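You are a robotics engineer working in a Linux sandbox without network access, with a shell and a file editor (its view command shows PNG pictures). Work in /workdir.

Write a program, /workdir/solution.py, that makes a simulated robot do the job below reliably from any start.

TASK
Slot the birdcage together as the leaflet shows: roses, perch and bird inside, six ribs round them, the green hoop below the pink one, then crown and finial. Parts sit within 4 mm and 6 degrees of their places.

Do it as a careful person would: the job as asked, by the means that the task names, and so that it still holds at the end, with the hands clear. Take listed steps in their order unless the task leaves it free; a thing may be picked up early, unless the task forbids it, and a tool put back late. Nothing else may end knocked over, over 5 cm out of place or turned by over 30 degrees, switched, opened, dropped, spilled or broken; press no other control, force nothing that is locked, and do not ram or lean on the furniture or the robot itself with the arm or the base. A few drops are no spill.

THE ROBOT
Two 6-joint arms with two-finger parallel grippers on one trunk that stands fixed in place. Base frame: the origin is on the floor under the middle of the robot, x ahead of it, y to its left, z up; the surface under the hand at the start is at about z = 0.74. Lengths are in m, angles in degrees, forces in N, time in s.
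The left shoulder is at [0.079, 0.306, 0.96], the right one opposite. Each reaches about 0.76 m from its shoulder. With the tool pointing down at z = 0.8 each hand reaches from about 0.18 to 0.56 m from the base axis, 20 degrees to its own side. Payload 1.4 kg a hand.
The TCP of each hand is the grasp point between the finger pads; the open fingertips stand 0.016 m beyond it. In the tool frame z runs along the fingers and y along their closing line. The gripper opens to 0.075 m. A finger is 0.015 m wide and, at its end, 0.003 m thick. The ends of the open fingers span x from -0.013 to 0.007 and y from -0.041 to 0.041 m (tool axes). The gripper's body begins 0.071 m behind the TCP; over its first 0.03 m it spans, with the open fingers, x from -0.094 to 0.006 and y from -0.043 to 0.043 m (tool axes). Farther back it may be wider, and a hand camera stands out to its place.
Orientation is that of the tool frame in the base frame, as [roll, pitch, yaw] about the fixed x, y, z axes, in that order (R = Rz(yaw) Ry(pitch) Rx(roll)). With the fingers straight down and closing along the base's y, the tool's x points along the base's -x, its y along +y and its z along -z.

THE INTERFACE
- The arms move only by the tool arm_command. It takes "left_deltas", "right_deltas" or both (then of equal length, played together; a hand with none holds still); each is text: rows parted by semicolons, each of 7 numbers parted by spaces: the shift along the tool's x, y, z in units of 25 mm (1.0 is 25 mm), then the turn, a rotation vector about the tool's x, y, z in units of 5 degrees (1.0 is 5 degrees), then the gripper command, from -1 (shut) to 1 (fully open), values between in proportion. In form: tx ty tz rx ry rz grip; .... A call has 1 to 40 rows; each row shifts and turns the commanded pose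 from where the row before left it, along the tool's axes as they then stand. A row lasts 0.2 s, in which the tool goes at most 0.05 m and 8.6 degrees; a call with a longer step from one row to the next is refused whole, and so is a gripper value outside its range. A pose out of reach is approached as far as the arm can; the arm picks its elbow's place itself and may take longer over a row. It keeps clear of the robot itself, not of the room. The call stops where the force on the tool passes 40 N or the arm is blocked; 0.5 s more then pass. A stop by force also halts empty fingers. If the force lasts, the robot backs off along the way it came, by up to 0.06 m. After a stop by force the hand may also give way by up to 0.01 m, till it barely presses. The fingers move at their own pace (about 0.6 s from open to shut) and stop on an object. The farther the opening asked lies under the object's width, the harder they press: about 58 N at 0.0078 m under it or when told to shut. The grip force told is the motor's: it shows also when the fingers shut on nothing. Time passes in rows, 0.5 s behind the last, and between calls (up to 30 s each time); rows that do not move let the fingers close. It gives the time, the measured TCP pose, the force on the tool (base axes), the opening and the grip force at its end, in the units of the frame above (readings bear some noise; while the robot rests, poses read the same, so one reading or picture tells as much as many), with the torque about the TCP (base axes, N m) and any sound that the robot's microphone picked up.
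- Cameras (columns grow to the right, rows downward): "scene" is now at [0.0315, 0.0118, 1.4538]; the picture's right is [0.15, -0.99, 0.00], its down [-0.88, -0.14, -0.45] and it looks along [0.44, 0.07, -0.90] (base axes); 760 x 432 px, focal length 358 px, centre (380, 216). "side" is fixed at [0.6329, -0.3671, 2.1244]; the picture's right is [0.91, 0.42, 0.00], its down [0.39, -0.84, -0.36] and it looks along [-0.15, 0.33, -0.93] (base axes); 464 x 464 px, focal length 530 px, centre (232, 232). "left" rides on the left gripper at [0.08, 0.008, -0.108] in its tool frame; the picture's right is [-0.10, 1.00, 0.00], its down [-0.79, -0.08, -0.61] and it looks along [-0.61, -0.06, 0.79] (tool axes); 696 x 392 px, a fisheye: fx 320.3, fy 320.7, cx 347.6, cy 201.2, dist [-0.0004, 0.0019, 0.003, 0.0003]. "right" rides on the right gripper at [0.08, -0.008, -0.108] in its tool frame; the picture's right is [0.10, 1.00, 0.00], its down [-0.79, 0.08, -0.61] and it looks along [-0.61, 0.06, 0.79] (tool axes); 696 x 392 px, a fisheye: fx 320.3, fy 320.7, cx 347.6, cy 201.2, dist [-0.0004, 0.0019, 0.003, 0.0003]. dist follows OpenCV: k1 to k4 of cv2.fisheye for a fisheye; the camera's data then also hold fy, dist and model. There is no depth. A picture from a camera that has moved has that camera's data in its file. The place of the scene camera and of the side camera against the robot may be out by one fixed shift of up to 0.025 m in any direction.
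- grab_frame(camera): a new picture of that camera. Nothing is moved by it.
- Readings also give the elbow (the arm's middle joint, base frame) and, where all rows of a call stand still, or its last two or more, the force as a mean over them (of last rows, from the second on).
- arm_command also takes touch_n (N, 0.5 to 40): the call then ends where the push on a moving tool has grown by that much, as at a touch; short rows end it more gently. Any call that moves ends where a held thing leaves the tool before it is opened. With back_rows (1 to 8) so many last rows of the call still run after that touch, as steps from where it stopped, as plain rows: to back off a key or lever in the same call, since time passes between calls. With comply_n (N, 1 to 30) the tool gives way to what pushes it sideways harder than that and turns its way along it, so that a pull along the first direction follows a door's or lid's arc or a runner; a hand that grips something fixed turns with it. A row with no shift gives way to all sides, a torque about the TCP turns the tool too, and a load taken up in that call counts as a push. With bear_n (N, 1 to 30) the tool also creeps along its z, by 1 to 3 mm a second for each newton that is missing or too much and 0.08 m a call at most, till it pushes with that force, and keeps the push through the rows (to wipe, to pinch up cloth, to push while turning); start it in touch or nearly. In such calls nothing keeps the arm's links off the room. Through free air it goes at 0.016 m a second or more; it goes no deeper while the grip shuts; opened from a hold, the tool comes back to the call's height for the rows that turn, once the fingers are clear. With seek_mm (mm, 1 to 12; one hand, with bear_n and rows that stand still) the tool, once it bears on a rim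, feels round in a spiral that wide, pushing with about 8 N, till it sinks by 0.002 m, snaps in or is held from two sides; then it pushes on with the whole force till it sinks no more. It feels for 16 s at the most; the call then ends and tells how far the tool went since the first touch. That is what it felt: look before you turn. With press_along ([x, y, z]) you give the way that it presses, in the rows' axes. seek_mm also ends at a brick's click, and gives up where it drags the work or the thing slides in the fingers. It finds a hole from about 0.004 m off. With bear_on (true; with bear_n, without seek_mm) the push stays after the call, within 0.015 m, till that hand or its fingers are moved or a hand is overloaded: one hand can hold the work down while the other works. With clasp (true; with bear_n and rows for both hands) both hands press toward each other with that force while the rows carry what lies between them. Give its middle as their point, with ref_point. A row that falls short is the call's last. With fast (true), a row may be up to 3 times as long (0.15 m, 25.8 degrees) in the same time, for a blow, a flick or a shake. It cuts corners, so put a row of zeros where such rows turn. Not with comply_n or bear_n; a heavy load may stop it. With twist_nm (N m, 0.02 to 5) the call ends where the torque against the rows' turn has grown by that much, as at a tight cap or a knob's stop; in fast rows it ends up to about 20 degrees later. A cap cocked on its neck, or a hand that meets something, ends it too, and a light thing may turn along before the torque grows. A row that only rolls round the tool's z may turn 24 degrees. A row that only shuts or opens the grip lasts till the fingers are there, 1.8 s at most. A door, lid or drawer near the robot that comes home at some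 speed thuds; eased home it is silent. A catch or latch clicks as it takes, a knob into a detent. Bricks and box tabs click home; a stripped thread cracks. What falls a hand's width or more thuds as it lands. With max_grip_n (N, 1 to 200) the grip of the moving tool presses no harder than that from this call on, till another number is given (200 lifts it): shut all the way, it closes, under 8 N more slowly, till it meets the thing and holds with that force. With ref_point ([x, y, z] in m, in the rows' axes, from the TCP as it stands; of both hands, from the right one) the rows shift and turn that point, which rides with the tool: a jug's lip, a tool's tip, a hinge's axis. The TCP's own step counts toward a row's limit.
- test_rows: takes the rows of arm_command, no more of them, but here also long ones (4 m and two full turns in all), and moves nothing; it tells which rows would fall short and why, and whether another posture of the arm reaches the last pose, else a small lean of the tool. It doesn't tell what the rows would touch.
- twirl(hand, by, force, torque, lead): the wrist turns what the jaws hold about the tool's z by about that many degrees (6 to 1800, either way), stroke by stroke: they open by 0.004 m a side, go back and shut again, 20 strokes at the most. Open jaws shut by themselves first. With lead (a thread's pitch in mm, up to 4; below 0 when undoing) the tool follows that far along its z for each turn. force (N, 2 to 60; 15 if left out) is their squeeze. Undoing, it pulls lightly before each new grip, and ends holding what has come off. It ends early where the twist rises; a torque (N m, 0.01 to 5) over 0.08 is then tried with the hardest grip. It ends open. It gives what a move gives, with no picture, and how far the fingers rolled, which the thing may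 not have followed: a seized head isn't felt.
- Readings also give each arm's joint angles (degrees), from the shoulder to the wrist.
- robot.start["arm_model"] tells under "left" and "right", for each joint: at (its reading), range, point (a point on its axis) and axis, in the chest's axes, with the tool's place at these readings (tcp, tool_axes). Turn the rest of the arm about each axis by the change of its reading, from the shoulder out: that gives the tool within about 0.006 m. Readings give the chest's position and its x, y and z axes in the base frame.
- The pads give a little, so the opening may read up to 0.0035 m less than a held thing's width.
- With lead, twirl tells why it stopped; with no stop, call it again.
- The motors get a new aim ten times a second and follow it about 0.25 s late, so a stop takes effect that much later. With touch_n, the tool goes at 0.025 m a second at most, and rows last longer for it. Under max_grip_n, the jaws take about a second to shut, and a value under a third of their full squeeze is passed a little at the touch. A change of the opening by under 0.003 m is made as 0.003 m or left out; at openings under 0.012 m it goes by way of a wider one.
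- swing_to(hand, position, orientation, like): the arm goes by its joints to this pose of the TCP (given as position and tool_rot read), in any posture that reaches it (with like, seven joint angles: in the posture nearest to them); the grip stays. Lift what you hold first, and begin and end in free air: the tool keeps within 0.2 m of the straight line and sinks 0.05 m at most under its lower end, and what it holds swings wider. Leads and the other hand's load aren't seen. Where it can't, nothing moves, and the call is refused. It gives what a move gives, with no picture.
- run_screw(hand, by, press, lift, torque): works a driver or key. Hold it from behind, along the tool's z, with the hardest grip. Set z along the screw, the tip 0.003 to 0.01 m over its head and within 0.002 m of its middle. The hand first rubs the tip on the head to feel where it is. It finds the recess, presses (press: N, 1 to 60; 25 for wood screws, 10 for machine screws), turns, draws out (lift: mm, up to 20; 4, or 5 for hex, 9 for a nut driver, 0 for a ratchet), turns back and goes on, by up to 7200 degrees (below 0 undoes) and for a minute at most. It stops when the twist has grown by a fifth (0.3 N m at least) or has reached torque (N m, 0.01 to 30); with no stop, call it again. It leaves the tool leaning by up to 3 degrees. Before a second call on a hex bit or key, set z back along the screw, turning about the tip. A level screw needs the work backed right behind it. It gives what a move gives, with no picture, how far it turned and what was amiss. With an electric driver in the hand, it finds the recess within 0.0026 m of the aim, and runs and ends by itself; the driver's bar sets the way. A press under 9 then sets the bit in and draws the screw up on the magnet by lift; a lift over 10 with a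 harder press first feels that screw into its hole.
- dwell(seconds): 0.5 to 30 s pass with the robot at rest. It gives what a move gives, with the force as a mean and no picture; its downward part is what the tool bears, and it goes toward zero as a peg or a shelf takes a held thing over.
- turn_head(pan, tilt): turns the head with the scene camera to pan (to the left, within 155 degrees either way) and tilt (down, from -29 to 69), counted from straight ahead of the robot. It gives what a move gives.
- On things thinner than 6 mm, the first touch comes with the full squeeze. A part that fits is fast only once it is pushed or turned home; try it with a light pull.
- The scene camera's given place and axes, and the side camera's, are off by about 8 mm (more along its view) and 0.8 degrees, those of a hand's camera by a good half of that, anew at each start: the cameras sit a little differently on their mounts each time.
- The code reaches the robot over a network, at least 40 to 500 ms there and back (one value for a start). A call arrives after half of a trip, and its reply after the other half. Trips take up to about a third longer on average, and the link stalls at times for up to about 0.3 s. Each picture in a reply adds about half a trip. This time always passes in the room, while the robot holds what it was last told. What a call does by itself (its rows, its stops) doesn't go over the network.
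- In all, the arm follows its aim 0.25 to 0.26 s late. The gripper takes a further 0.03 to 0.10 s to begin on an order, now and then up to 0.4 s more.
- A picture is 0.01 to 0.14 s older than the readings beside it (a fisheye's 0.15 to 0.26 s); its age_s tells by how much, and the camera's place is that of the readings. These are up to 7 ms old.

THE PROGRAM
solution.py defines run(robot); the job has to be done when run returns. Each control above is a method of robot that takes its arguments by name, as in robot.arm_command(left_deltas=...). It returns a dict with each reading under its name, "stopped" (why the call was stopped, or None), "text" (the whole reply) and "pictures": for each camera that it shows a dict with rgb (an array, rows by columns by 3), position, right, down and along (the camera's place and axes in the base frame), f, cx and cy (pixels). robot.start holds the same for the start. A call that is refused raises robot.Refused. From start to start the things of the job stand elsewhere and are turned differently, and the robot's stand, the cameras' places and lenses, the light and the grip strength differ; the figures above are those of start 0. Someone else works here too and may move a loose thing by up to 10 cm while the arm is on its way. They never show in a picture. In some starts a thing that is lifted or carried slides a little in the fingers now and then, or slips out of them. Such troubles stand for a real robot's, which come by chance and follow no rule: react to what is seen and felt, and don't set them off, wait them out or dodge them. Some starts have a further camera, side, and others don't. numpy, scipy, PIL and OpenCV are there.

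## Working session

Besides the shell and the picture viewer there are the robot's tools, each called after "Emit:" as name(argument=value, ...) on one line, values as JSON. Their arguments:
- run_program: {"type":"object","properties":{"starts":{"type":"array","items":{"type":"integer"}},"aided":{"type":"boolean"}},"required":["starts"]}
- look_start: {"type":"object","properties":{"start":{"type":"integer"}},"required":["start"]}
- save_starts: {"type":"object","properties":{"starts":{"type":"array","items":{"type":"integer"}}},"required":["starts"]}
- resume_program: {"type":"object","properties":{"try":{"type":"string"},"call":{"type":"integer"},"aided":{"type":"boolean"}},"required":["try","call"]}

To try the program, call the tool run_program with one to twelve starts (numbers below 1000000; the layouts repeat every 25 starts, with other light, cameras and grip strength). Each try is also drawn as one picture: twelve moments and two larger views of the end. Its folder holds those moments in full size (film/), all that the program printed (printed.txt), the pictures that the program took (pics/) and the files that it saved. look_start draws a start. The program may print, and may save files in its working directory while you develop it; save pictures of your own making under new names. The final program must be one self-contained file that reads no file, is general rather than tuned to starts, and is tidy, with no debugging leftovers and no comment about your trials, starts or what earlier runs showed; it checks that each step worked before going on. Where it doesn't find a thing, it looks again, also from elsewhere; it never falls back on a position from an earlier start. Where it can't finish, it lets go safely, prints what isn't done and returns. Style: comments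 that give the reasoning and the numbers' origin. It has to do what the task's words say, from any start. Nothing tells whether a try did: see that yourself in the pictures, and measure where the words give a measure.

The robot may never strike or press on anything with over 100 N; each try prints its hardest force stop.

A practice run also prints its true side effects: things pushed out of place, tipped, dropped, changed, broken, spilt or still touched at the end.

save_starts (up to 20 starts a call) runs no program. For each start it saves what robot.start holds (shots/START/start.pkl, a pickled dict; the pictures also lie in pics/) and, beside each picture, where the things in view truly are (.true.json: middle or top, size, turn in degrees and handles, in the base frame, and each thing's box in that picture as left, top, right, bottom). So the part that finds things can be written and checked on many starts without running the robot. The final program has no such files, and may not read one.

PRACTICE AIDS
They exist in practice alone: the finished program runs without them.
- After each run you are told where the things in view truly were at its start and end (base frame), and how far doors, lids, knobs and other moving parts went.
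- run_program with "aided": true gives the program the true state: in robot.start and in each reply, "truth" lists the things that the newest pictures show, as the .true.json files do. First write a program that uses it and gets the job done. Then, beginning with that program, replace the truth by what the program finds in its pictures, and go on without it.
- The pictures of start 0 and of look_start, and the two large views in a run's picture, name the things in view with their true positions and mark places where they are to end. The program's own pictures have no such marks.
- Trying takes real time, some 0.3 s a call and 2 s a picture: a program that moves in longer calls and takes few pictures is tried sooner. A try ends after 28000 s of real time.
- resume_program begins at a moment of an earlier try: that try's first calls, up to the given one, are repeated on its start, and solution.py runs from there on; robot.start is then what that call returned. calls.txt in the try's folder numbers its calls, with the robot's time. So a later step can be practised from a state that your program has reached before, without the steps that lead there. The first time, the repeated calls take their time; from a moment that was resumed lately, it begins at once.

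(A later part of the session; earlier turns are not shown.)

```bash
cd /workdir && cat tools/t40.py tools/t49.py tools/t65.py; cat src/f_fit.py
```

```text
exec(open('/workdir/tools/env.py').read())
ims=[]
for a in sys.argv[1:]:
    raw=a.endswith('r'); run,n=a.rstrip('r').split(':'); v=shot(run,int(n)); im=np.uint8(255*(v.rgb[:,:,::-1]/255.)**.8).copy()
    h=v.d['hold']
    for i,(kind,T,_) in enumerate([] if raw else v.parts):
        if h and h[1]==i: T=v.d['screens'][HANDS.index(h[0])][1]@h[2]
        if T is not None:
            for q in v.pixels(outline(SOLIDS[kind],T,v,v.screens,4)[0]): cv2.circle(im,tuple(np.int32(q*16)),8,(0,0,255),-1,cv2.LINE_AA,4)
    if v.hand in HANDS: im=im[::-1,::-1]
    im=cv2.resize(np.ascontiguousarray(im),(696,392)); cv2.putText(im,f"{a} {v.hand} {v.located}",(5,20),0,.7,(0,255,255),2); ims.append(im)
montage(ims,2)
# close crops with the held/any part outlined. usage: t49.py RUN kind half n n n ...   (suffix r = raw)
exec(open('/workdir/tools/env.py').read())
run_,kind,half=sys.argv[1],sys.argv[2].replace('_',' '),float(sys.argv[3]); ims=[]
for a in sys.argv[4:]:
    v=shot(run_,int(a.rstrip('r'))); h=v.d['hold']
    i=h[1] if h and v.parts[h[1]][0]==kind else min((i for i,p in enumerate(v.parts) if p[0]==kind and p[1] is not None),key=lambda i:np.linalg.norm((v.parts[i][1]-v.T)[:3,3]))
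    T=v.parts[i][1]
    if h and h[1]==i: T=v.d['screens'][HANDS.index(h[0])][1]@h[2]
    im=overlay(v,[] if a.endswith('r') else [(SOLIDS[kind],T)],carry(T,SOLIDS[kind].middle),half,S=380)
    cv2.putText(im,a+v.hand[0],(4,16),0,.55,(0,255,0),2); ims.append(im)
montage(ims,min(4,len(ims)))
# crops round the held part's tip with the slot/hole marks. usage: t65.py RUN half n n ...  (suffix r = raw)
exec(open('/workdir/tools/env.py').read())
run_,half=sys.argv[1],float(sys.argv[2]); ims=[]
for a in sys.argv[3:]:
    v=shot(run_,int(a.rstrip('r'))); h=v.d['hold']; kind=v.parts[h[1]][0]; T=v.d['screens'][HANDS.index(h[0])][1]@h[2]
    c=carry(T,-Z*ENTRY[kind]); raw=a.endswith('r'); S=380
    im=overlay(v,[] if raw else [(SOLIDS[kind],T)],c,half,S=S,gamma=1.0)
    if not raw:
        cp=v.pixels(c); hh=half*v.f[0]/np.linalg.norm(c-v.T[:3,3]); k=2*hh/S
        for p in -(v.pixels(carry(v.d['floor'],FLOOR_MARKS[:,:3]))-cp)/k+S/2: cv2.circle(im,tuple(np.int32(p*16)),10,(0,255,0),-1,cv2.LINE_AA,4)
    cv2.putText(im,a+v.hand[0],(4,16),0,.55,(0,255,0),2); ims.append(im)
montage(ims,min(4,len(ims)))
# ----------------------------------------------------------------------------------------------
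# Fitting a shape's outline to the edges in one or more pictures
# ----------------------------------------------------------------------------------------------

def likeness(rgb, colour):
    """From 0 to 1: how well white-balanced colours go with an entry (or array of entries) of COLOURS."""
    log, entry = np.log(np.maximum(rgb, 0) + 0.04), COLOUR_TABLE[colour]
    light = np.log(np.maximum(rgb.mean(-1), 0) + 0.04)
    off = (((log[..., 0] - log[..., 1] - entry[..., 0]) / entry[..., 2]) ** 2
           + ((log[..., 2] - log[..., 1] - entry[..., 1]) / entry[..., 3]) ** 2
           + ((light - np.clip(light, entry[..., 4], entry[..., 5])) / 0.2) ** 2)
    return np.exp(-0.5 * np.maximum(off - 1, 0))


def behind_balls(eye, rays, distance, balls):
    offsets = np.reshape(balls[0], (-1, 3)) - eye
    along = rays @ offsets.T
    return ((np.sum(offsets ** 2, 1) - along ** 2 < np.square(balls[1])) & (along > balls[1])
            & (along < np.reshape(distance, (-1, 1)))).any(1)


def in_sight(eye, points, screens, balls, slack=1.0):
    rays, distance = unit(points - eye), np.linalg.norm(points - eye, axis=1)
    free = ~behind_balls(eye, rays, distance, balls)
    for solid, T in screens:
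        free[free] = solid.cast(T, eye, rays[free])[0] > distance[free] - slack
    return free


def unhidden(view, points, screens, slack=1.0):
    """Which points the camera sees past the arms and the given (solid, pose) pairs."""
    free = view.shows(view.pixels(points))
    free[free] = in_sight(view.T[:3, 3], points[free], screens, view.arms, slack)
    return free


def outline(solid, T, view, screens=(), pitch=2.0):
    """Visible outline points about pitch pixels apart: place, outward direction, colour inside, roughness."""
    eye = view.T[:3, 3]
    local_eye = (eye - T[:3, 3]) @ T[:3, :3]
    points, outward, colours = [], [], []
    for corners, middle, colour in zip(solid.corners, solid.middles, solid.colours):
        sight, offsets = unit(middle - local_eye), corners - local_eye
        right = unit(np.array([sight[1] - 0.3 * sight[2], 0.5 * sight[2] - sight[0], 0.3 * sight[0] - 0.5 * sight[1]]))
        flat = offsets @ np.array([right, np.cross(sight, right)]).T / np.maximum(offsets @ sight, 1)[:, None] * view.f[0]
        loop = cv2.convexHull(flat.astype(np.float32), returnPoints=False)[:, 0]
        loop = np.r_[loop, loop[0]]
        way = np.r_[0, np.cumsum(np.linalg.norm(np.diff(flat[loop], axis=0), axis=1) + 1e-9)]
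        stops = np.arange(min(pitch, way[-1]) / 2, way[-1], pitch)
        k = np.searchsorted(way, stops) - 1
        edges = corners[loop[k + 1]] - corners[loop[k]]
        found = corners[loop[k]] + edges * ((stops - way[k]) / (way[k + 1] - way[k]))[:, None]
        points.append(found)
        outward.append(np.cross(edges, found - local_eye))
        colours.append(np.full(len(found), colour))
    local, colours = np.vstack(points), np.concatenate(colours)
    points, outward = carry(T, local), unit(np.vstack(outward)) @ T[:3, :3].T
    distance = np.linalg.norm(points - eye, axis=1)
    pixel = (distance / view.f[0])[:, None] * outward
    keep = solid.cast(T, eye, unit(points + 1.0 * pixel - eye))[1] != colours
    reach, inside = solid.cast(T, eye, unit(points[keep] - 1.0 * pixel[keep] - eye))
    keep[keep] = (inside == colours[keep]) & (reach > distance[keep] - 0.6 * solid.radius - 3)
    for side in (-2, 2):
        keep[keep] = unhidden(view, points[keep] + side * pixel[keep], screens)
    return points[keep], outward[keep], colours[keep], solid.rough(local[keep])


GRID_LINE = -1      # in place of a colour: a thin light line on the mat rather than an edge


def edge_strength(line, colours):
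    """Along rows of colours half a pixel apart: a signal that peaks at edges, and each place's worth as one."""
    inside, outside = (line[:, :-8] + line[:, 1:-7]) / 2, (line[:, 8:] + line[:, 7:-1]) / 2
    change, tint = line[:, 6:-2] + line[:, 5:-3] - line[:, 3:-5] - line[:, 2:-6], unit(inside + outside + 0.05)
    size = np.sqrt(np.sum(change ** 2, -1) + 3 * np.sum(np.cross(change, tint) ** 2, -1))
    # Thin lines and shadows leave the tint alike on both sides, so tint counts more than brightness.
    jump = outside - inside
    contrast = np.sqrt(np.sum(jump ** 2, -1) + 12 * np.sum(np.cross(jump, tint) ** 2, -1))
    contrast /= np.linalg.norm(inside + outside, axis=-1) / 2 + 0.15
    weight = (contrast ** 2 / (contrast ** 2 + 0.2 ** 2) * (0.15 + 0.85 * likeness(inside, colours[:, None]))
              * (1 - 0.5 * likeness(outside, colours[:, None])))
    return size, weight


def line_strength(line):
    light = np.log(line.sum(-1) + 0.1)
    ridge = (light[:, 3:-5] + light[:, 4:-4] + light[:, 5:-3]) / 3 - (light[:, :-8] + light[:, 8:]) / 2
    sides = np.minimum(*(likeness(side, COLOUR_NAMES.index("mat")) for side in (line[:, :-8], line[:, 8:])))
    return ridge, sides * np.maximum(ridge, 0) ** 2 / (ridge ** 2 + 0.035 ** 2)


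def edge_candidates(view, pixels, normals, colours, reach):
    """The four likeliest edges on each search line: offsets (px) and weights from 0 to 1."""
    step = 0.5
    offsets = np.arange(-reach - 3, reach + 3.01, step)
    spots, along = pixels[:, None] + offsets[:, None] * normals[:, None], normals[:, None, ::-1] * [1, -1]
    if colours[0] == GRID_LINE:
        size, weight = line_strength(sum(sample(view.balanced, spots + k * along) for k in (-2.4, -0.8, 0.8, 2.4)) / 4)
    else:
        size, weight = edge_strength(sum(sample(view.balanced, spots + k * along) for k in (-0.5, 0.5)) / 2, colours)
    before, here, after = size[:, :-2], size[:, 1:-1], size[:, 2:]
    weight = weight[:, 1:-1] * ((here > before) & (here >= after))
    places = offsets[5:-5] + step * np.clip((before - after) / np.minimum(2 * (before + after - 2 * here), -1e-9), -1, 1)
    best = np.argsort(-weight, 1)[:, :4]
    return np.take_along_axis(places, best, 1), np.take_along_axis(weight, best, 1)


Fit = collections.namedtuple("Fit", "T covariance support count weakest")


def fit_edges(outlines, guess, covariance, rounds=4, tries=1500):
    """The pose near guess whose outlines lie best on edges. outlines(T) gives (view, outline) pairs.

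    covariance is the guess's, for a step about its origin. support is the share of all points that found their edge,
    weakest the least such share of any one outline that has points enough to tell."""
    dice, prior = np.random.default_rng(1), np.linalg.inv(covariance)
    T, spread = guess, covariance
    for round_ in range(rounds):
        J, places, weights, blur = [], [], [], []
        for view, (points, outward, colours, rough) in outlines(T):
            if len(points):
                pixels = view.pixels(points)
                normals = view.pixels(points + 0.1 * outward) - pixels
                scale = np.linalg.norm(normals, axis=1) * 10
                J.append(np.c_[outward, np.radians(np.cross(points - T[:3, 3], outward))] * scale[:, None])
                reach = int(np.clip(2.5 * np.sqrt(np.sum(J[-1] @ spread * J[-1], 1).max()) + 3, 4, 40))
                found = edge_candidates(view, pixels, unit(normals), colours, reach)
                places.append(found[0]), weights.append(found[1]), blur.append(rough * scale)
        if sum(map(len, J)) < 12:
            return Fit(guess, covariance, 0.0, 0, 0.0)
        ends = np.cumsum([len(rows) for rows in J])[:-1]
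        J, places, weights, blur = np.vstack(J), np.vstack(places), np.vstack(weights), np.concatenate(blur)
        home, x = step_between(T, guess), np.zeros(6)
        # Neighbouring points err together: about ten of them count as one measurement.
        worth = 0.1
        if round_ < rounds - 2:
            some = slice(None, None, len(J) // 150 + 1)
            cloud = spread
            for width in (2.5, 1.8, 1.3):
                steps = np.vstack([x, x + dice.standard_normal((tries, 6)) @ np.linalg.cholesky(cloud).T])
                miss = ((steps @ J[some].T)[..., None] - places[some]).astype(np.float32)
                score = (weights[some] * np.exp(-0.5 * miss ** 2 / (width ** 2 + blur[some, None] ** 2))).max(2).mean(1)
                score = 3 * worth * len(J) * score - 0.5 * np.sum((steps - home) @ prior * (steps - home), 1)
                top = steps[np.argsort(-score)[:25]]
                x, cloud = top[0], (top - top[0]).T @ (top - top[0]) / len(top) + 0.003 * spread
        for width in (1.5, 1.5, 1.0, 1.0, 0.8, 0.8):
            variance = (width ** 2 + blur ** 2)[:, None]
            miss = places - (J @ x)[:, None]
            match = weights * np.exp(-0.5 * miss ** 2 / variance)
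            share = worth * match / (match.sum(1, keepdims=True) + 0.12) / (0.4 ** 2 + blur[:, None] ** 2)
            H = (J.T * share.sum(1)) @ J + prior
            x = x + np.linalg.solve(H, J.T @ (share * miss).sum(1) + prior @ (home - x))
        T, spread = nudged(T, x), 0.12 * spread + 4 * np.linalg.inv(H)
    support = np.minimum(1.6 * (weights * np.exp(-0.5 * miss ** 2 / (1.2 ** 2 + blur[:, None] ** 2))).max(1), 1)
    weakest = min([support.mean()] + [some.mean() for some in np.split(support, ends) if len(some) >= 25])
    return Fit(T, np.linalg.inv(H), support.mean(), len(J), weakest)


def fit_solid(solid, guess, covariance, views, screens=(), **options):
    """Each view brings its own fingers as screens; further screens are whatever else may stand in the way."""
    pitch = 2.0 if solid.radius < 50 else 3.5
    return fit_edges(lambda T: [(v, outline(solid, T, v, [*v.screens, *screens], pitch)) for v in views],
                     guess, covariance, **options)


def line_marks(a, b, colour):
    """Points 1 mm apart on a sharp edge or a grid line, as rows of place, tangent, outward direction and colour."""
    a, b = np.array(a, float), np.array(b, float)
    count = int(np.linalg.norm(b - a))
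    return np.c_[a + (np.arange(count)[:, None] + 0.5) / count * (b - a),
                 np.tile(np.r_[unit(b - a), np.cross(unit(b - a), Z), colour], (count, 1))]


def box_marks(sides, z, colour, angle=0):
    corners = carry(pose(turn(Z * angle)), [(sides[i], sides[j], z) for i, j in ((0, 2), (1, 2), (1, 3), (0, 3), (0, 2))])
    return np.vstack([line_marks(a, b, COLOUR_NAMES.index(colour)) for a, b in zip(corners, corners[1:])])


def circle_marks(centre, radius, colour):
    out = heading(np.arange(0, 360, 57.3 / radius))
    return np.c_[centre + radius * out, np.cross(Z, out), out, np.full(len(out), COLOUR_NAMES.index(colour))]


EDGE_MARKS = np.vstack([box_marks(MAT, 0, "mat"), box_marks(RACK, RACK_TOP, "wood"), box_marks(STRIP, STRIP_TOP, "wood")])
GRID_MARKS = np.vstack([line_marks((x, GRID[2], 0), (x, GRID[3], 0), GRID_LINE) for x in range(GRID[0], GRID[1] + 1, CELL)]
                       + [line_marks((GRID[0], y, 0), (GRID[1], y, 0), GRID_LINE) for y in range(GRID[2], GRID[3] + 1, CELL)])
FLOOR_MARKS = np.vstack([circle_marks(Z * FLOOR_TOP, FLOOR_RADIUS, "white"), circle_marks(Z * FLOOR_TOP, 3.55, "hole")]
                        + [circle_marks(heading(angle) * ROSE_RADIUS + Z * FLOOR_TOP, 2.6, "hole") for angle in ROSE_ANGLES]
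                        + [box_marks((SLOT_RADIUS - 8.1, SLOT_RADIUS + 8.1, -2, 2), FLOOR_TOP, "hole", angle)
                           for angle in SLOT_ANGLES])
LOCATED = 0.58          # a true fit of the board has a support of 0.65 to 0.95, one that is a cell off about 0.5


def marks_outline(marks, T, view, screens):
    """Those of the marks, carried by T, that a picture shows, in the form of an outline."""
    points, colours = carry(T, marks[:, :3]), marks[:, 9].astype(int)
    tangents, outward = marks[:, 3:6] @ T[:3, :3].T, marks[:, 6:9] @ T[:3, :3].T
    eye, pixels = view.T[:3, 3], view.pixels(points)
    across = unit(np.cross(tangents, points - eye))
    squeeze, scale = np.sum(across * outward, 1), view.f[0] / np.linalg.norm(points - eye, axis=1)
    # Thinned out evenly in the picture; the floor's holes count most, as they are what the parts go into.
    sorts = [colours == GRID_LINE, colours == COLOUR_NAMES.index("hole")]
    pitch, width, rough = (np.select(sorts, values, rest) for values, rest in (([9, 1.5], 5), ([2.9, 1.8], 10), ([0, 0.1], 0.6)))
    way = np.cumsum(np.minimum(np.linalg.norm(view.pixels(points + tangents) - pixels, axis=1) / pitch, 1))
    keep = (np.diff(np.floor(way), prepend=0) > 0) & view.shows(pixels, 6) & (np.abs(squeeze) * scale * width > 1)
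    keep[keep] = unhidden(view, points[keep] + 0.3 * Z, [*view.screens, *screens], 3)
    return points[keep], (across * np.sign(squeeze)[:, None])[keep], colours[keep], rough[keep]


def fit_move(outlines, guess, covariance, rounds, tries=1500):
    """The move that brings (view, outline) pairs, all as one, onto edges. covariance is for steps about the origin."""
    return fit_edges(lambda T: [(view, (carry(T, points), outward @ T[:3, :3].T, *rest))
                                for view, (points, outward, *rest) in outlines], guess, covariance, rounds, tries)


def landmark_outline(solid, T, view, things):
    """The outline of a thing that has some play where it stands, and so counts for less than the board's marks."""
    *shape, rough = outline(solid, T, view, view.screens + [thing for thing in things if thing[1] is not T], 6.0)
    return (*shape, rough + 1.0)


def locate_camera(view, covariance, screens, floor=None, landmarks=()):
    """Fits the board into a picture taken from about view.T, with the cage's floor if its pose is given, and with
    any landmarks, which are (solid, pose) pairs. Returns a Fit of the camera's pose."""
    lines, *edges = [(view, marks_outline(marks, T, view, screens))
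                     for marks, T in ((GRID_MARKS, np.eye(4)), (EDGE_MARKS, np.eye(4)), (FLOOR_MARKS, floor)) if T is not None]
    edges += [(view, landmark_outline(solid, T, view, screens)) for solid, T in landmarks]
    # The edges say which cell of the grid it is; the grid then gives the fine fit.
    eye, T = view.T[:3, 3], np.eye(4)
    covariance = spread_at(covariance, -eye)
    if np.trace(covariance[:3, :3]) > 3 * 3.0 ** 2:
        coarse = fit_move(edges, T, covariance, 4)
        T, covariance = coarse.T, np.linalg.inv(np.linalg.inv(12 * coarse.covariance) + np.linalg.inv(covariance))
    fit = fit_move([*edges, lines], T, covariance, 3, 600)
    return fit._replace(T=inverse(fit.T) @ view.T, covariance=spread_at(fit.covariance, eye))


# Where the hand cameras are meant to sit, as the start's data give it. Each is really some mm off.
MOUNT = {"left": pose(turn([-28.47, -31.37, 91.74]), [79.9, 7.7, -107.6]),
         "right": pose(turn([-30.55, -27.71, 81.08]), [79.9, -7.7, -107.6])}


def find_mount(hand, views):
    """The camera's true place on the gripper, from the outline of the open fingers in its own pictures."""
    def finger_edges(view, T):
        z, low = np.arange(15, -48, -1.0), np.arange(15, -20, -0.7)
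        thick, back = np.interp(-z, -FINGER[:, 0], FINGER[:, 2]), np.interp(low, [-20, -10, 0, 8, 16],
                                                                            [-31.8, -25.6, -19.2, -12.6, -5.4])
        points, outward = [], []
        for side in (-1, 1):
            for curve, out in ((np.c_[0 * z + FINGER_FRONT, side * (view.opening / 2 + thick), z], side * Y),
                               (np.c_[back, 0 * low + side * view.opening / 2, low], -side * Y)):
                curve = carry(T, curve)
                across = unit(np.cross(np.gradient(curve, axis=0), curve - view.T[:3, 3]))
                points.append(curve), outward.append(across * np.sign(across @ out)[:, None])
        points = np.vstack(points)
        return points, np.vstack(outward), np.full(len(points), COLOUR_NAMES.index("dark")), np.zeros(len(points))

    views = [copy.copy(view) for view in views]
    for view in views:
        view.T = MOUNT[hand]
    fit = fit_edges(lambda T: [(v, finger_edges(v, T)) for v in views], np.eye(4),
                    spread_at(spread_of(4.5, 0.3), -MOUNT[hand][:3, 3]), 5)
    return inverse(fit.T) @ MOUNT[hand], fit.support
```

```bash
cd /workdir && export OMP_NUM_THREADS=1 OPENBLAS_NUM_THREADS=1 && python tools/t49.py 19s70 finial 32 197 198 197r 198r 199 200 199r 200r 203 204 203r 204r 211 212 211r 212r
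```

```text
(no output)
```

View /workdir/v/a.png

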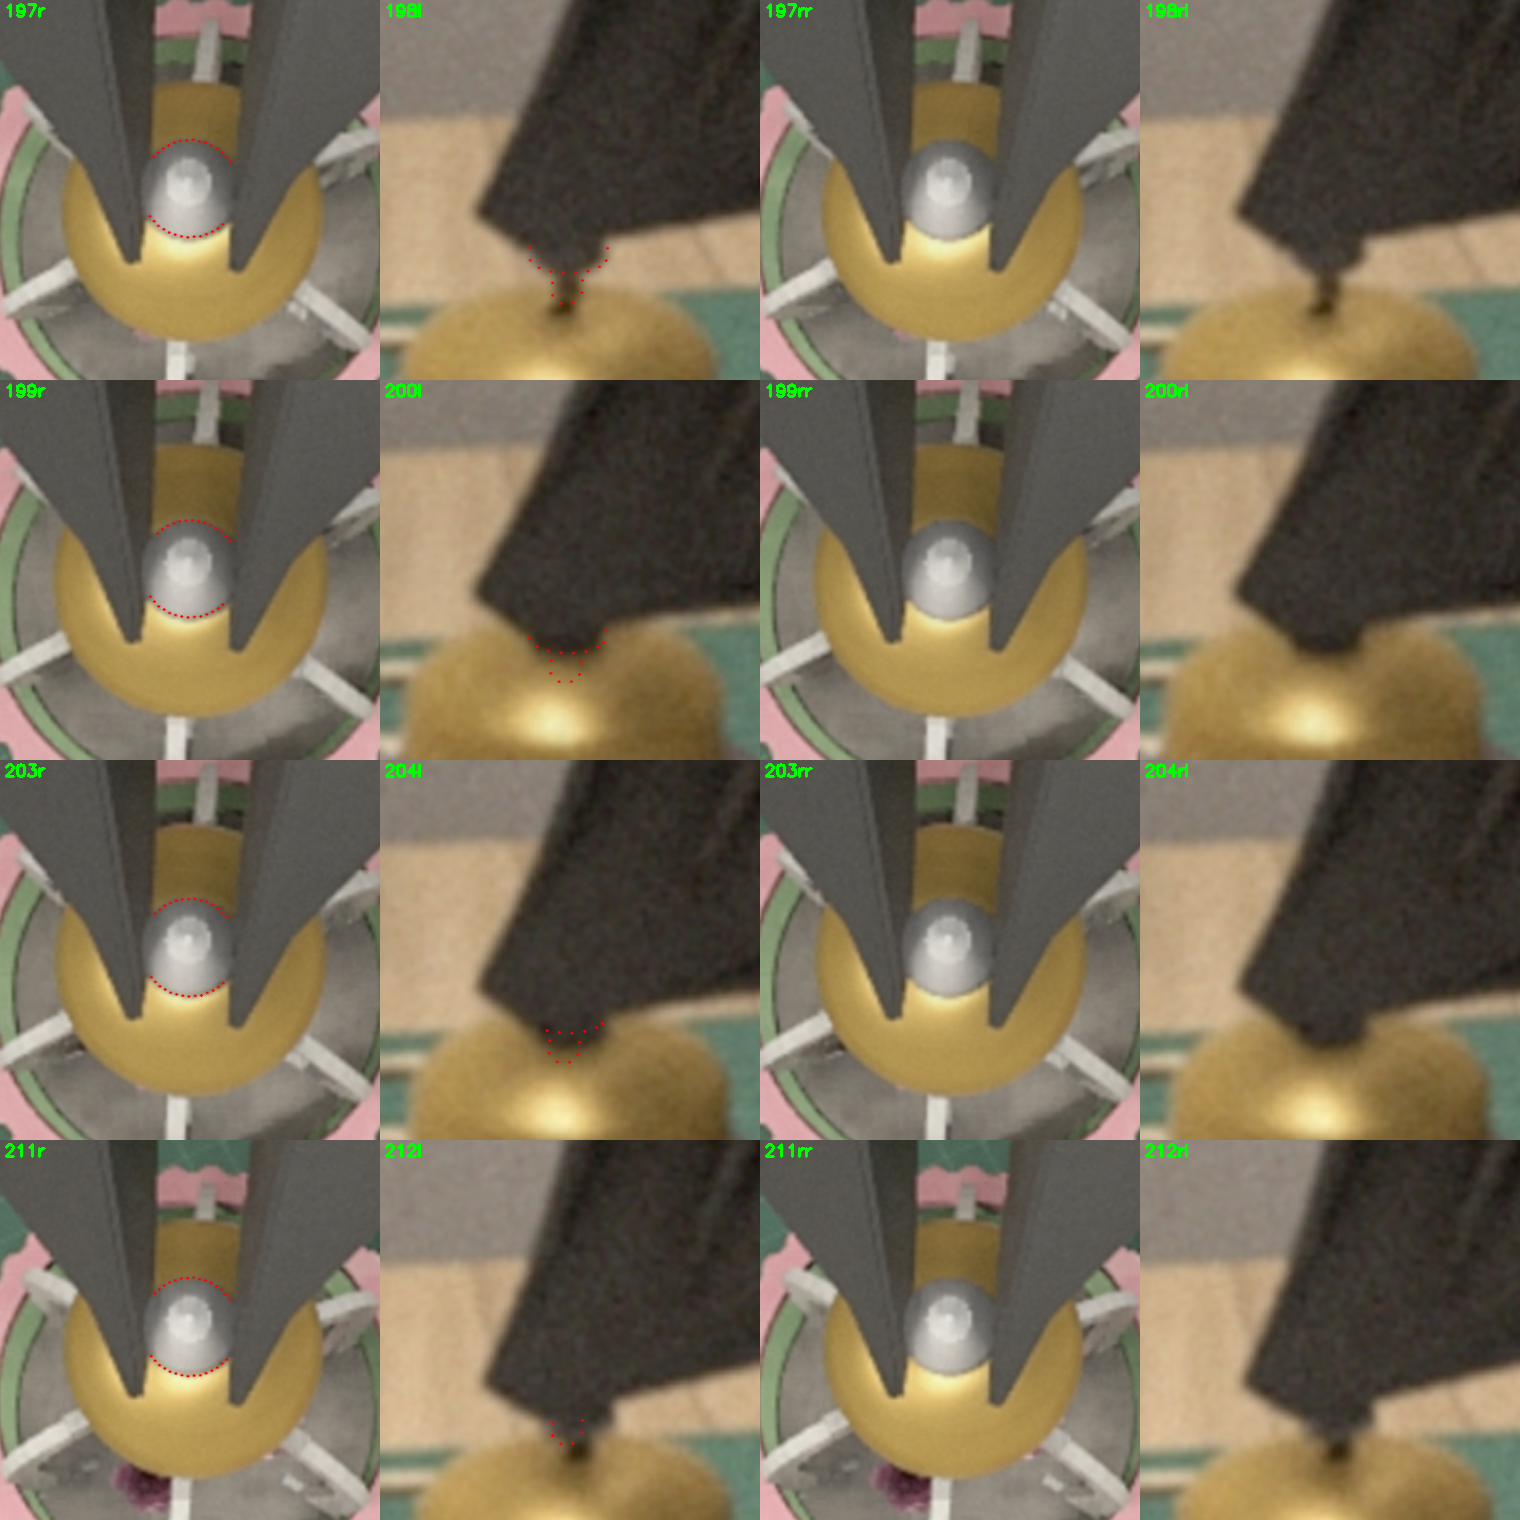

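```bash
cd /workdir && for d in runs/01[6789]_start*; do echo -n "$(basename $d): "; awk '/FILL 14/{f=1} f&&/  insert/{printf "[%s %s] ",$6,$7,$8} f&&/  insert/{printf "%s ",$8} f&&/=measure.*tip/{for(i=1;i<=NF;i++) if($i=="h") printf "%s ",$(i+1)} f&&/  push/{printf "P "} f&&/=verify/{printf "V%s%s ",$5,$6} f&&/PRINT/{printf "!"}' $d/log.txt | cut -c1-190; echo; done | grep -v '^$'
```

```text
016_start25: 
016_start28: 
016_start30: 
016_start44: [0, 12]] 49/-45/r-8 20.7 9.3 1.3 0.8 1.1 V[1.60.7] !
017_start27: [1, 12]] 50/-75/r-8 18.5 11.0 P 1.0 1.0 V[1.90.5] !
017_start31: 
017_start33: [0, 12]] 49/-74/r-8 19.1 10.0 P 0.9 0.7 V[0.70.8] !
017_start41: ![0, 16]] 80/60/r-10 19.2 11.0 P 0.4 0.9 V[3.61.3] !
017_start46: 
017_start47: [-1, 12]] 31/29/r-5 19.2 10.4 P 0.0 -0.3 V[1.0.4] !
017_start49: [1, 14]] 50/30/r-8 17.0 9.2 P 0.3 V[0.90.7] !
017_start53: [4, 16]] 50/-46/r-8 18.2 9.4 P 0.8 0.7 V[0.60.4] !
018_start51: 
018_start57: [0, 12]] 49/-75/r-8 17.7 9.8 P 0.9 0.9 V[0.70.6] !
018_start59: [0, 16]] 27/89/r5 19.8 11.9 P 5.0 5.8 9.7 11.5 10.5 10.1 10.1 10.3 10.4 P 11.3 11.3 9.4 11.6 10.1 10.5 P 10.3 11.2 P 10.9 !24.3 !24.7 [2, 7]] 59/-91/r-9 23.0 10.7 P 0.5 V[1.61.8] [0, 10]] 40
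018_start60: [-1, 14]] 90/-75/r-10 17.8 11.2 P 1.7 2.0 2.3 !!V[1.31. !
018_start62: [1, 16]] 30/90/r5 20.1 11.2 P 12.2 11.3 10.9 P 11.5 11.7 10.8 10.4 10.1 11.3 11.3 9.9 P -1.4 0.2 10.1 8.5 10.9 P 2.3 3.8 !31.2 [0, 11]] 25/-38/r4 18.8 13.2 12.9 12.0 12.2 P 2.9 5.3 6.8 7.1 8
018_start63: [2, 17]] 49/-45/r-8 20.4 8.4 10.4 P 1.0 0.8 V[0.91.9] !
018_start65: [1, 15]] 49/45/r-8 ![0, 17]] 52/90/r8 15.5 10.0 P 1.7 1.6 1.9 V[1.60.5] !
018_start79: [1, 13]] 49/30/r-8 20.5 11.0 P 1.2 0.4 V[4.61.4] !
019_start26: [-2, 18]] 32/30/r-5 20.1 10.0 P 0.4 V[1.40.1] !
019_start34: [1, 20]] 24/-29/r4 20.4 9.9 P 1.3 1.5 1.2 1.3 V[2.31.3] !
019_start37: [1, 17]] 30/90/r5 19.7 9.6 P 1.5 0.8 V[2.32. !
019_start50: [1, 14]] 25/-89/r4 14.0 10.6 P 1.6 1.3 1.0 V[1.82.4] !
019_start56: [1, 14]] 40/-29/r-6 18.9 11.0 P 0.6 0.6 V[1.20.8] !
019_start68: [0, 12]] 48/30/r-7 20.5 9.6 P 0.5 0.7 1.0 V[1.60.5] !
019_start70: [0, 16]] 30/-30/r5 19.2 11.0 P 2.1 3.8 5.0 9.6 9.6 10.7 11.5 11.1 10.9 10.2 12.2 P 9.6 9.3 P 7.4 11.7 10.1 11.4 9.5 P !18.3 [0, 12]] 22/104/r4 12.4 12.0 9.4 P 1.4 1.0 11.3 10.6 11.5 P 11.0 P
019_start71: [1, 14]] 30/45/r-5 15.9 9.4 P 0.0 1.1 V[0.81.3] !
```

```bash
cd /workdir && cat src/e_shapes.py | sed -n 60,173p; cat tools/t56.py; cat tools/env.py
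```

```text
        offsets = self.middles - eye
        along = rays @ offsets.T
        near = (np.sum(offsets ** 2, 1) - along ** 2 < self.radii ** 2) & (along > -self.radii)
        for k in np.nonzero(near.any(0))[0]:
            those, planes = np.nonzero(near[:, k])[0], self.planes[k]
            slope = rays[those] @ planes[:, :3].T
            at = -(planes[:, :3] @ eye + planes[:, 3]) / np.where(slope == 0, 1e-12, slope)
            enters, leaves = np.where(slope < 0, at, 0).max(1), np.where(slope >= 0, at, np.inf).min(1)
            hit = (enters < leaves) & (enters < distance[those])
            distance[those[hit]], colour[those[hit]] = enters[hit], self.colours[k]
        return distance, colour


def lathe(profile, sides=20):
    """Corners of a body of revolution; profile is (z, radius) pairs. The polygon has the circle's mean radius."""
    ring = heading(np.arange(sides) * 360 / sides) * (1 + (np.pi / sides) ** 2 / 3)
    return np.vstack([ring * r + Z * z for z, r in profile])


def block(x, y, z):
    return np.array(list(itertools.product(x, y, z)), float)


def egg(centre, radii, pitch=0.0):
    ball = lathe([(np.sin(a), np.cos(a)) for a in np.radians(np.arange(-80, 81, 20))], 16) * 1.01
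    return ball * radii @ turn(-Y * pitch).T + centre


def peg(radius, length, colour="wood"):
    return lathe([(-length, 0.5 * radius), (0.25 * radius - length, 0.85 * radius),
                  (0.6 * radius - length, radius), (0.5, radius)], 12), colour


def make_rose():
    return Solid([peg(2.25, 8, "stem"), (lathe([(0, 6.1), (2, 6.1), (5, 4.8), (7, 4.8)]), "stem"),
                  (lathe([(7, 5.5), (9.5, 8.8), (13, 11.6), (16.5, 13.2), (20, 10.5), (24, 5.5)]), "rose")],
                 rough=lambda p: np.interp(p[:, 2], [6, 13], [0, 1.5]))


def make_perch():
    return Solid([peg(3.5, 10), (lathe([(0, 9), (3.5, 9), (6.5, 6)]), "gold"),
                  (lathe([(6, 6), (18, 6.8), (37, 5.8)]), "gold"), (lathe([(37, 5.8), (42, 8), (51, 8)]), "gold")])


def make_bird():
    tail = np.vstack([block([-13], [-4.5, 4.5], [11, 13.5]), block([-26], [-6, 6], [17, 19.5])])
    beak = lathe([(0, 2.2), (6.5, 0.3)], 8) @ turn(Y * 90).T + [19.5, 0, 26]
    return Solid([peg(2.5, 8), (lathe([(0, 6), (5, 5)]), "gold"), (egg([1, 0, 14], [17, 10, 11], 20), "blue"),
                  (egg([13.5, 0, 26.7], [7.2, 7.2, 7.2]), "blue"), (beak, "orange"), (tail, "blue"),
                  (egg([-2, 8.8, 15], [13, 2.2, 6], 10), "blue"), (egg([-2, -8.8, 15], [13, 2.2, 6], 10), "blue")])


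def make_finial():
    return Solid([peg(2.5, 8), (lathe([(0, 6.5), (2, 6.5), (5, 3.5)]), "white"),
                  (lathe([(5, 3.5), (8, 6), (12, 7.7), (15, 8), (19, 7.4), (24, 5.2), (28, 2.5)]), "white"),
                  (lathe([(28, 2.5), (29.5, 3.6), (32, 0.6)], 12), "white")])


def make_crown():
    return Solid([(lathe([(0, 27.5), (11, 27.5), (15, 25), (18.5, 18), (20.5, 9), (21, 3)], 36), "gold")])


# A rib, as rungs from its outer to its inner edge: (distance from the cage's axis, height over the floor).
RIB_RUNGS = np.array([
    [66, -18, 50, -18], [66, 0, 50, 0], [72, 0, 44.2, 0], [72, 2.5, 44.2, 2.5], [72, 7, 52.7, 7], [72, 25, 54.7, 25],
    [72, 35, 55, 35], [66, 35, 55, 35], [66, 42, 55.2, 42], [66, 70, 52.7, 70], [66, 87, 51.3, 87],
    [60, 87, 51.3, 87], [60, 105, 50.7, 105], [57.7, 119, 48.7, 117], [51.5, 131, 43.7, 127],
    [42, 142, 33.7, 137], [30.7, 149.5, 21.7, 143], [30.7, 155, 11, 144.5], [20.2, 155, 11, 155],
    [20.2, 161, 11, 161], [17.7, 164.7, 11, 165]])
RIB_THICKNESS = 4


def make_rib():
    """The origin is the middle of the tab at the shoulder; x points out of the cage."""
    pieces = []
    for low, high in zip(RIB_RUNGS, RIB_RUNGS[1:]):
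        if (low[1::2] != high[1::2]).any():
            quad = np.r_[low, high].reshape(4, 2)
            pieces.append(([(r - SLOT_RADIUS, side * RIB_THICKNESS / 2, z) for r, z in quad for side in (-1, 1)], "white"))
    return Solid(pieces)


def make_hoop(inner, colour):
    """A flat ring 6 mm thick with a scalloped rim and two tabs along x."""
    pieces = [([heading(a + b) * r + Z * z for b in (-5, 5) for r in (inner + 0.15, inner + 10.5) for z in (0, 6)], colour)
              for a in range(0, 360, 10)]
    pieces += [(block([side * (inner + 8), side * (inner + 35)], [-7, 7], [0, 6]), colour) for side in (-1, 1)]
    return Solid(pieces, rough=lambda p: 1.0 * (np.abs(np.hypot(p[:, 0], p[:, 1]) - inner - 10.5) < 2))


GREEN_INNER, PINK_INNER = 66.5, 60.5
SOLIDS = {"rose": make_rose(), "perch": make_perch(), "bird": make_bird(), "rib": make_rib(),
          "green hoop": make_hoop(GREEN_INNER, "green"), "pink hoop": make_hoop(PINK_INNER, "pink"),
          "crown": make_crown(), "finial": make_finial()}

WOODWORK = Solid([(block(box[:2], box[2:], [0, top]), "wood") for box, top in BATTENS])
FLOOR = Solid([(lathe([(0, FLOOR_RADIUS), (FLOOR_TOP, FLOOR_RADIUS)], 48), "white"),
               (lathe([(0, FLOOR_RADIUS + 4), (5, FLOOR_RADIUS + 4)], 48), "white")])

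# A finger in the tool's frame, from its tip back: z, x of its back edge, thickness. Its front edge is at x = 6.
FINGER = np.array([[16, -5.4, 2.4], [8, -12.6, 3.85], [0, -19.2, 5.3], [-10, -26, 7], [-20, -37, 10.9],
                   [-33, -54, 16.3], [-48, -95, 22.6], [-66, -95, 28]])
FINGER_FRONT, WIDEST = 6, 75


@functools.lru_cache(64)
def gripper_solid(opening):
    pieces = [(block([-90, 5], [-48, 48], [-88, -62]), "dark"),
              (lathe([(-200, 29), (-88, 29)], 10) - X * 44, "dark")]
    for side in (-1, 1):
        for rows in (FINGER[:4], FINGER[3:6], FINGER[5:]):
            pieces.append(([(x, side * (opening / 2 + y), z) for z, back, thick in rows
                            for x in (FINGER_FRONT, back) for y in (0, thick)], "dark"))
    return Solid(pieces)
# replays the in-hand fits of a run; prints those that differ from what the run found
exec(open('/workdir/tools/env.py').read())
import re
_fs=fit_solid; seen=[]
def fit_solid(*a,**k):
    f=_fs(*a,**k); seen.append(f); return f
for run_ in sys.argv[1:]:
  lines=open(rundir(run_)+'/log.txt').read().split('\n'); shots=[]; sup=1.; tot=0; wide=0; W=[]
  for l in lines:
    m=re.search(r'shot (\d+) (\w)',l)
    if m: shots.append(int(m[1]))
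    elif '=measure' in l:
        old=float(re.search(r'sup ([\d.]+)',l)[1]); dP=np.array(re.search(r'dP \[(.*?)\]',l)[1].split(),float)
        vs=[shot(run_,n) for n in shots[-2:]]; shots=[]
        if not vs or not vs[-1].d['hold']: continue
        hand,i,P=vs[-1].d['hold']; own=[v for v in vs if v.hand==hand][-1]; vs=[v for v in vs if v.n>=own.n]
        if not own.located and len(vs)>1: continue
        w=vs[-1]; own.screens=w.screens
        J=Job.__new__(Job); J.rig=Rig.__new__(Rig); J.rig.floor=w.d.get('floor',np.eye(4)); J.rig.tool=lambda h:own.tool; J.parts=[]
        for k,T,pl in w.parts: p=Part(k); p.T=T; p.place=pl; J.parts.append(p)
        h=J.hold=Hold.__new__(Hold); h.hand,h.part,h.P,h.worth=hand,J.parts[i],P,sup if i==globals().get('last') else 1.; last=i; seen.clear()
        J.fit_held(own.tool,[v for v in vs if v.located or v is own]); sup=h.worth; tot+=1; wide+=len(seen)>1
        d=step_between(nudged(P,dP),h.P); W.append((h.part.kind,len(vs),seen[0].support,seen[0].weakest))
        if np.linalg.norm(d[:3])>1 or np.linalg.norm(d[3:5])>1.5 or not h.plain or seen[0].weakest<.4: print(run_,own.n,h.part.kind,len(vs),'old %.2f'%old,dP.round(1),'| new %.2f'%h.worth,step_between(P,h.P).round(1),'narrow %.2f/%.2f'%(seen[0].support,seen[0].weakest),len(seen),'' if h.plain else 'NOT PLAIN',flush=True)
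  print(run_,'measures',tot,'wide',wide,{k:np.round(np.percentile([x[3] for x in W if x[0]==k and x[1]==2] or [0],[0,50]),2).tolist() for k in SOLIDS})
import sys,glob,pickle,time,json,os
for _f in sorted(glob.glob('/workdir/src/*.py')): exec(compile(open(_f).read(),_f,'exec'))
np.set_printoptions(precision=2,suppress=True,linewidth=200)
_o=dict(globals()); exec(open('/workdir/tools/old_board.py').read(),_o); old_locate=_o['locate_camera']
def rundir(run):
    a=str(run).split('s'); return sorted(glob.glob(f'/workdir/runs/{int(a[0]):03d}_start'+(a[1] if len(a)>1 else '*')))[0]
def load(run,n): return pickle.load(open(f'{rundir(run)}/shot{int(n):03d}.pkl','rb'))
def start(s): return pickle.load(open(f'/workdir/shots/{s}/start.pkl','rb'))
def truth(s):
    out={}
    for f in sorted(glob.glob(f'/workdir/shots/{s%25}/pics/*.true.json')):
        for t in json.load(open(f))['things']: out[(t['name'],tuple(t['centre']))]=t
    return list(out.values())
def true_board(s):
    t=[t for t in truth(s) if t['name']=='green hoop'][0]; c=np.array(t['centre'])*1000
    return pose(p=[c[0]-10,c[1]+187,746])
def read_pose(rd,h): return pose(Rotation.from_euler('xyz',rd[h+'_tool_rot'],degrees=True).as_matrix(),np.array(rd[h+'_position'])*1000)
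_s=open('/workdir/tools/meas.py').read(); exec(_s[_s.index('def ortho'):_s.index('def loc6')])
def loc(run,n):
    d=load(run,n); v=View(d['pic']); B=true_board(int(rundir(run).split('start')[1])); g=inverse(B)@v.told
    r=old_locate(v,g,(12,3)); v.T=r[0] if r else g; v.ok=r is not None; v.read=d['read']; v.tool=inverse(B)@read_pose(d['read'],d['cam']) if d['cam'] in('left','right') else None; v.guess=g; v.hand=d['cam']
    v.opening=d['read'][d['cam']+'_grip_width']*1000 if d['cam'] in HANDS else 0; balance(v)
    return v
def balance(v):
    w=white_of(v); v.balanced=v.rgb/(w if w is not None else np.float32([180,180,180])); return v
def overlay(v,items,centre,half=34,S=300,screens=(),gamma=.75,dots=True):
    c=v.pixels(centre); h=half*v.f[0]/np.linalg.norm(centre-v.T[:3,3]); k=2*h/S; sg=-1 if v.dist is not None else 1
    im=cv2.warpAffine(v.rgb[:,:,::-1].copy(),np.array([[sg*k,0,c[0]-sg*h],[0,sg*k,c[1]-sg*h]]),(S,S),flags=cv2.INTER_CUBIC|cv2.WARP_INVERSE_MAP)
    im=np.uint8(255*np.clip(im/255,0,1)**gamma).copy()
    for j,(solid,T) in enumerate(items):
        for p in (v.pixels(outline(solid,T,v,[*v.screens,*screens],2.5)[0])-c)*sg/k+S/2: cv2.circle(im,tuple(np.int32(p*16)),12,((0,0,255),(0,255,255),(255,255,0))[j%3],-1,cv2.LINE_AA,4)
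    return im
def shot(run,n):
    d=load(run,n); v=View(d['pic']); v.T=d['T']; v.tool=d['tool']; v.located=d['located']; v.balanced=v.rgb/d['white']; v.opening=d['opening']; v.hand=d['cam']; v.d=d; v.n=n
    v.screens=[(gripper_solid(round(v.opening)),v.tool)] if v.tool is not None else []
    if 'screens' in d: v.screens=[(gripper_solid(o),T) for o,T in d['screens']]+[(BEAM,inverse(d['board']))]; v.arms=d['arms']; v.parts=d['parts']
    return v
def calls(run):
    f=open(rundir(run)+'/calls.pkl','rb'); out=[]
    while True:
        try: out.append(pickle.load(f))
        except EOFError: return out

def known(v,*but): return [(WOODWORK,np.eye(4)),(FLOOR,v.d.get("floor",np.eye(4)))]+[(SOLIDS[k],T) for i,(k,T,_) in enumerate(v.parts) if T is not None and i not in but]
def ps(T): return 'None' if T is None else '%s tilt %.1f yaw %.1f'%(T[:3,3].round(1),angle_between(T[:3,2],Z),np.degrees(np.arctan2(T[1,0],T[0,0])))
def th(T): z=T[:3,2]; return '%d/%d/r%d'%(round(angle_between(z,-Z)),round(np.degrees(np.arctan2(z[1],z[0]))),round(T[2,0]*10))
def gs(s): return '%s w%s @%s %s open %s c%.1f'%(s.hand[0],s.grasp and s.grasp.width,s.grasp and carry(s.grasp.G,Z*7).round().astype(int).tolist(),th(s.tool) if s.tool is not None else '',s.opening,s.cost)
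def montage(ims,cols=4,name='a'):
    ims=list(ims)
    while len(ims)%cols: ims.append(0*ims[0])
    cv2.imwrite('/workdir/v/%s.png'%name,np.vstack([np.hstack(ims[i:i+cols]) for i in range(0,len(ims),cols)]))
```

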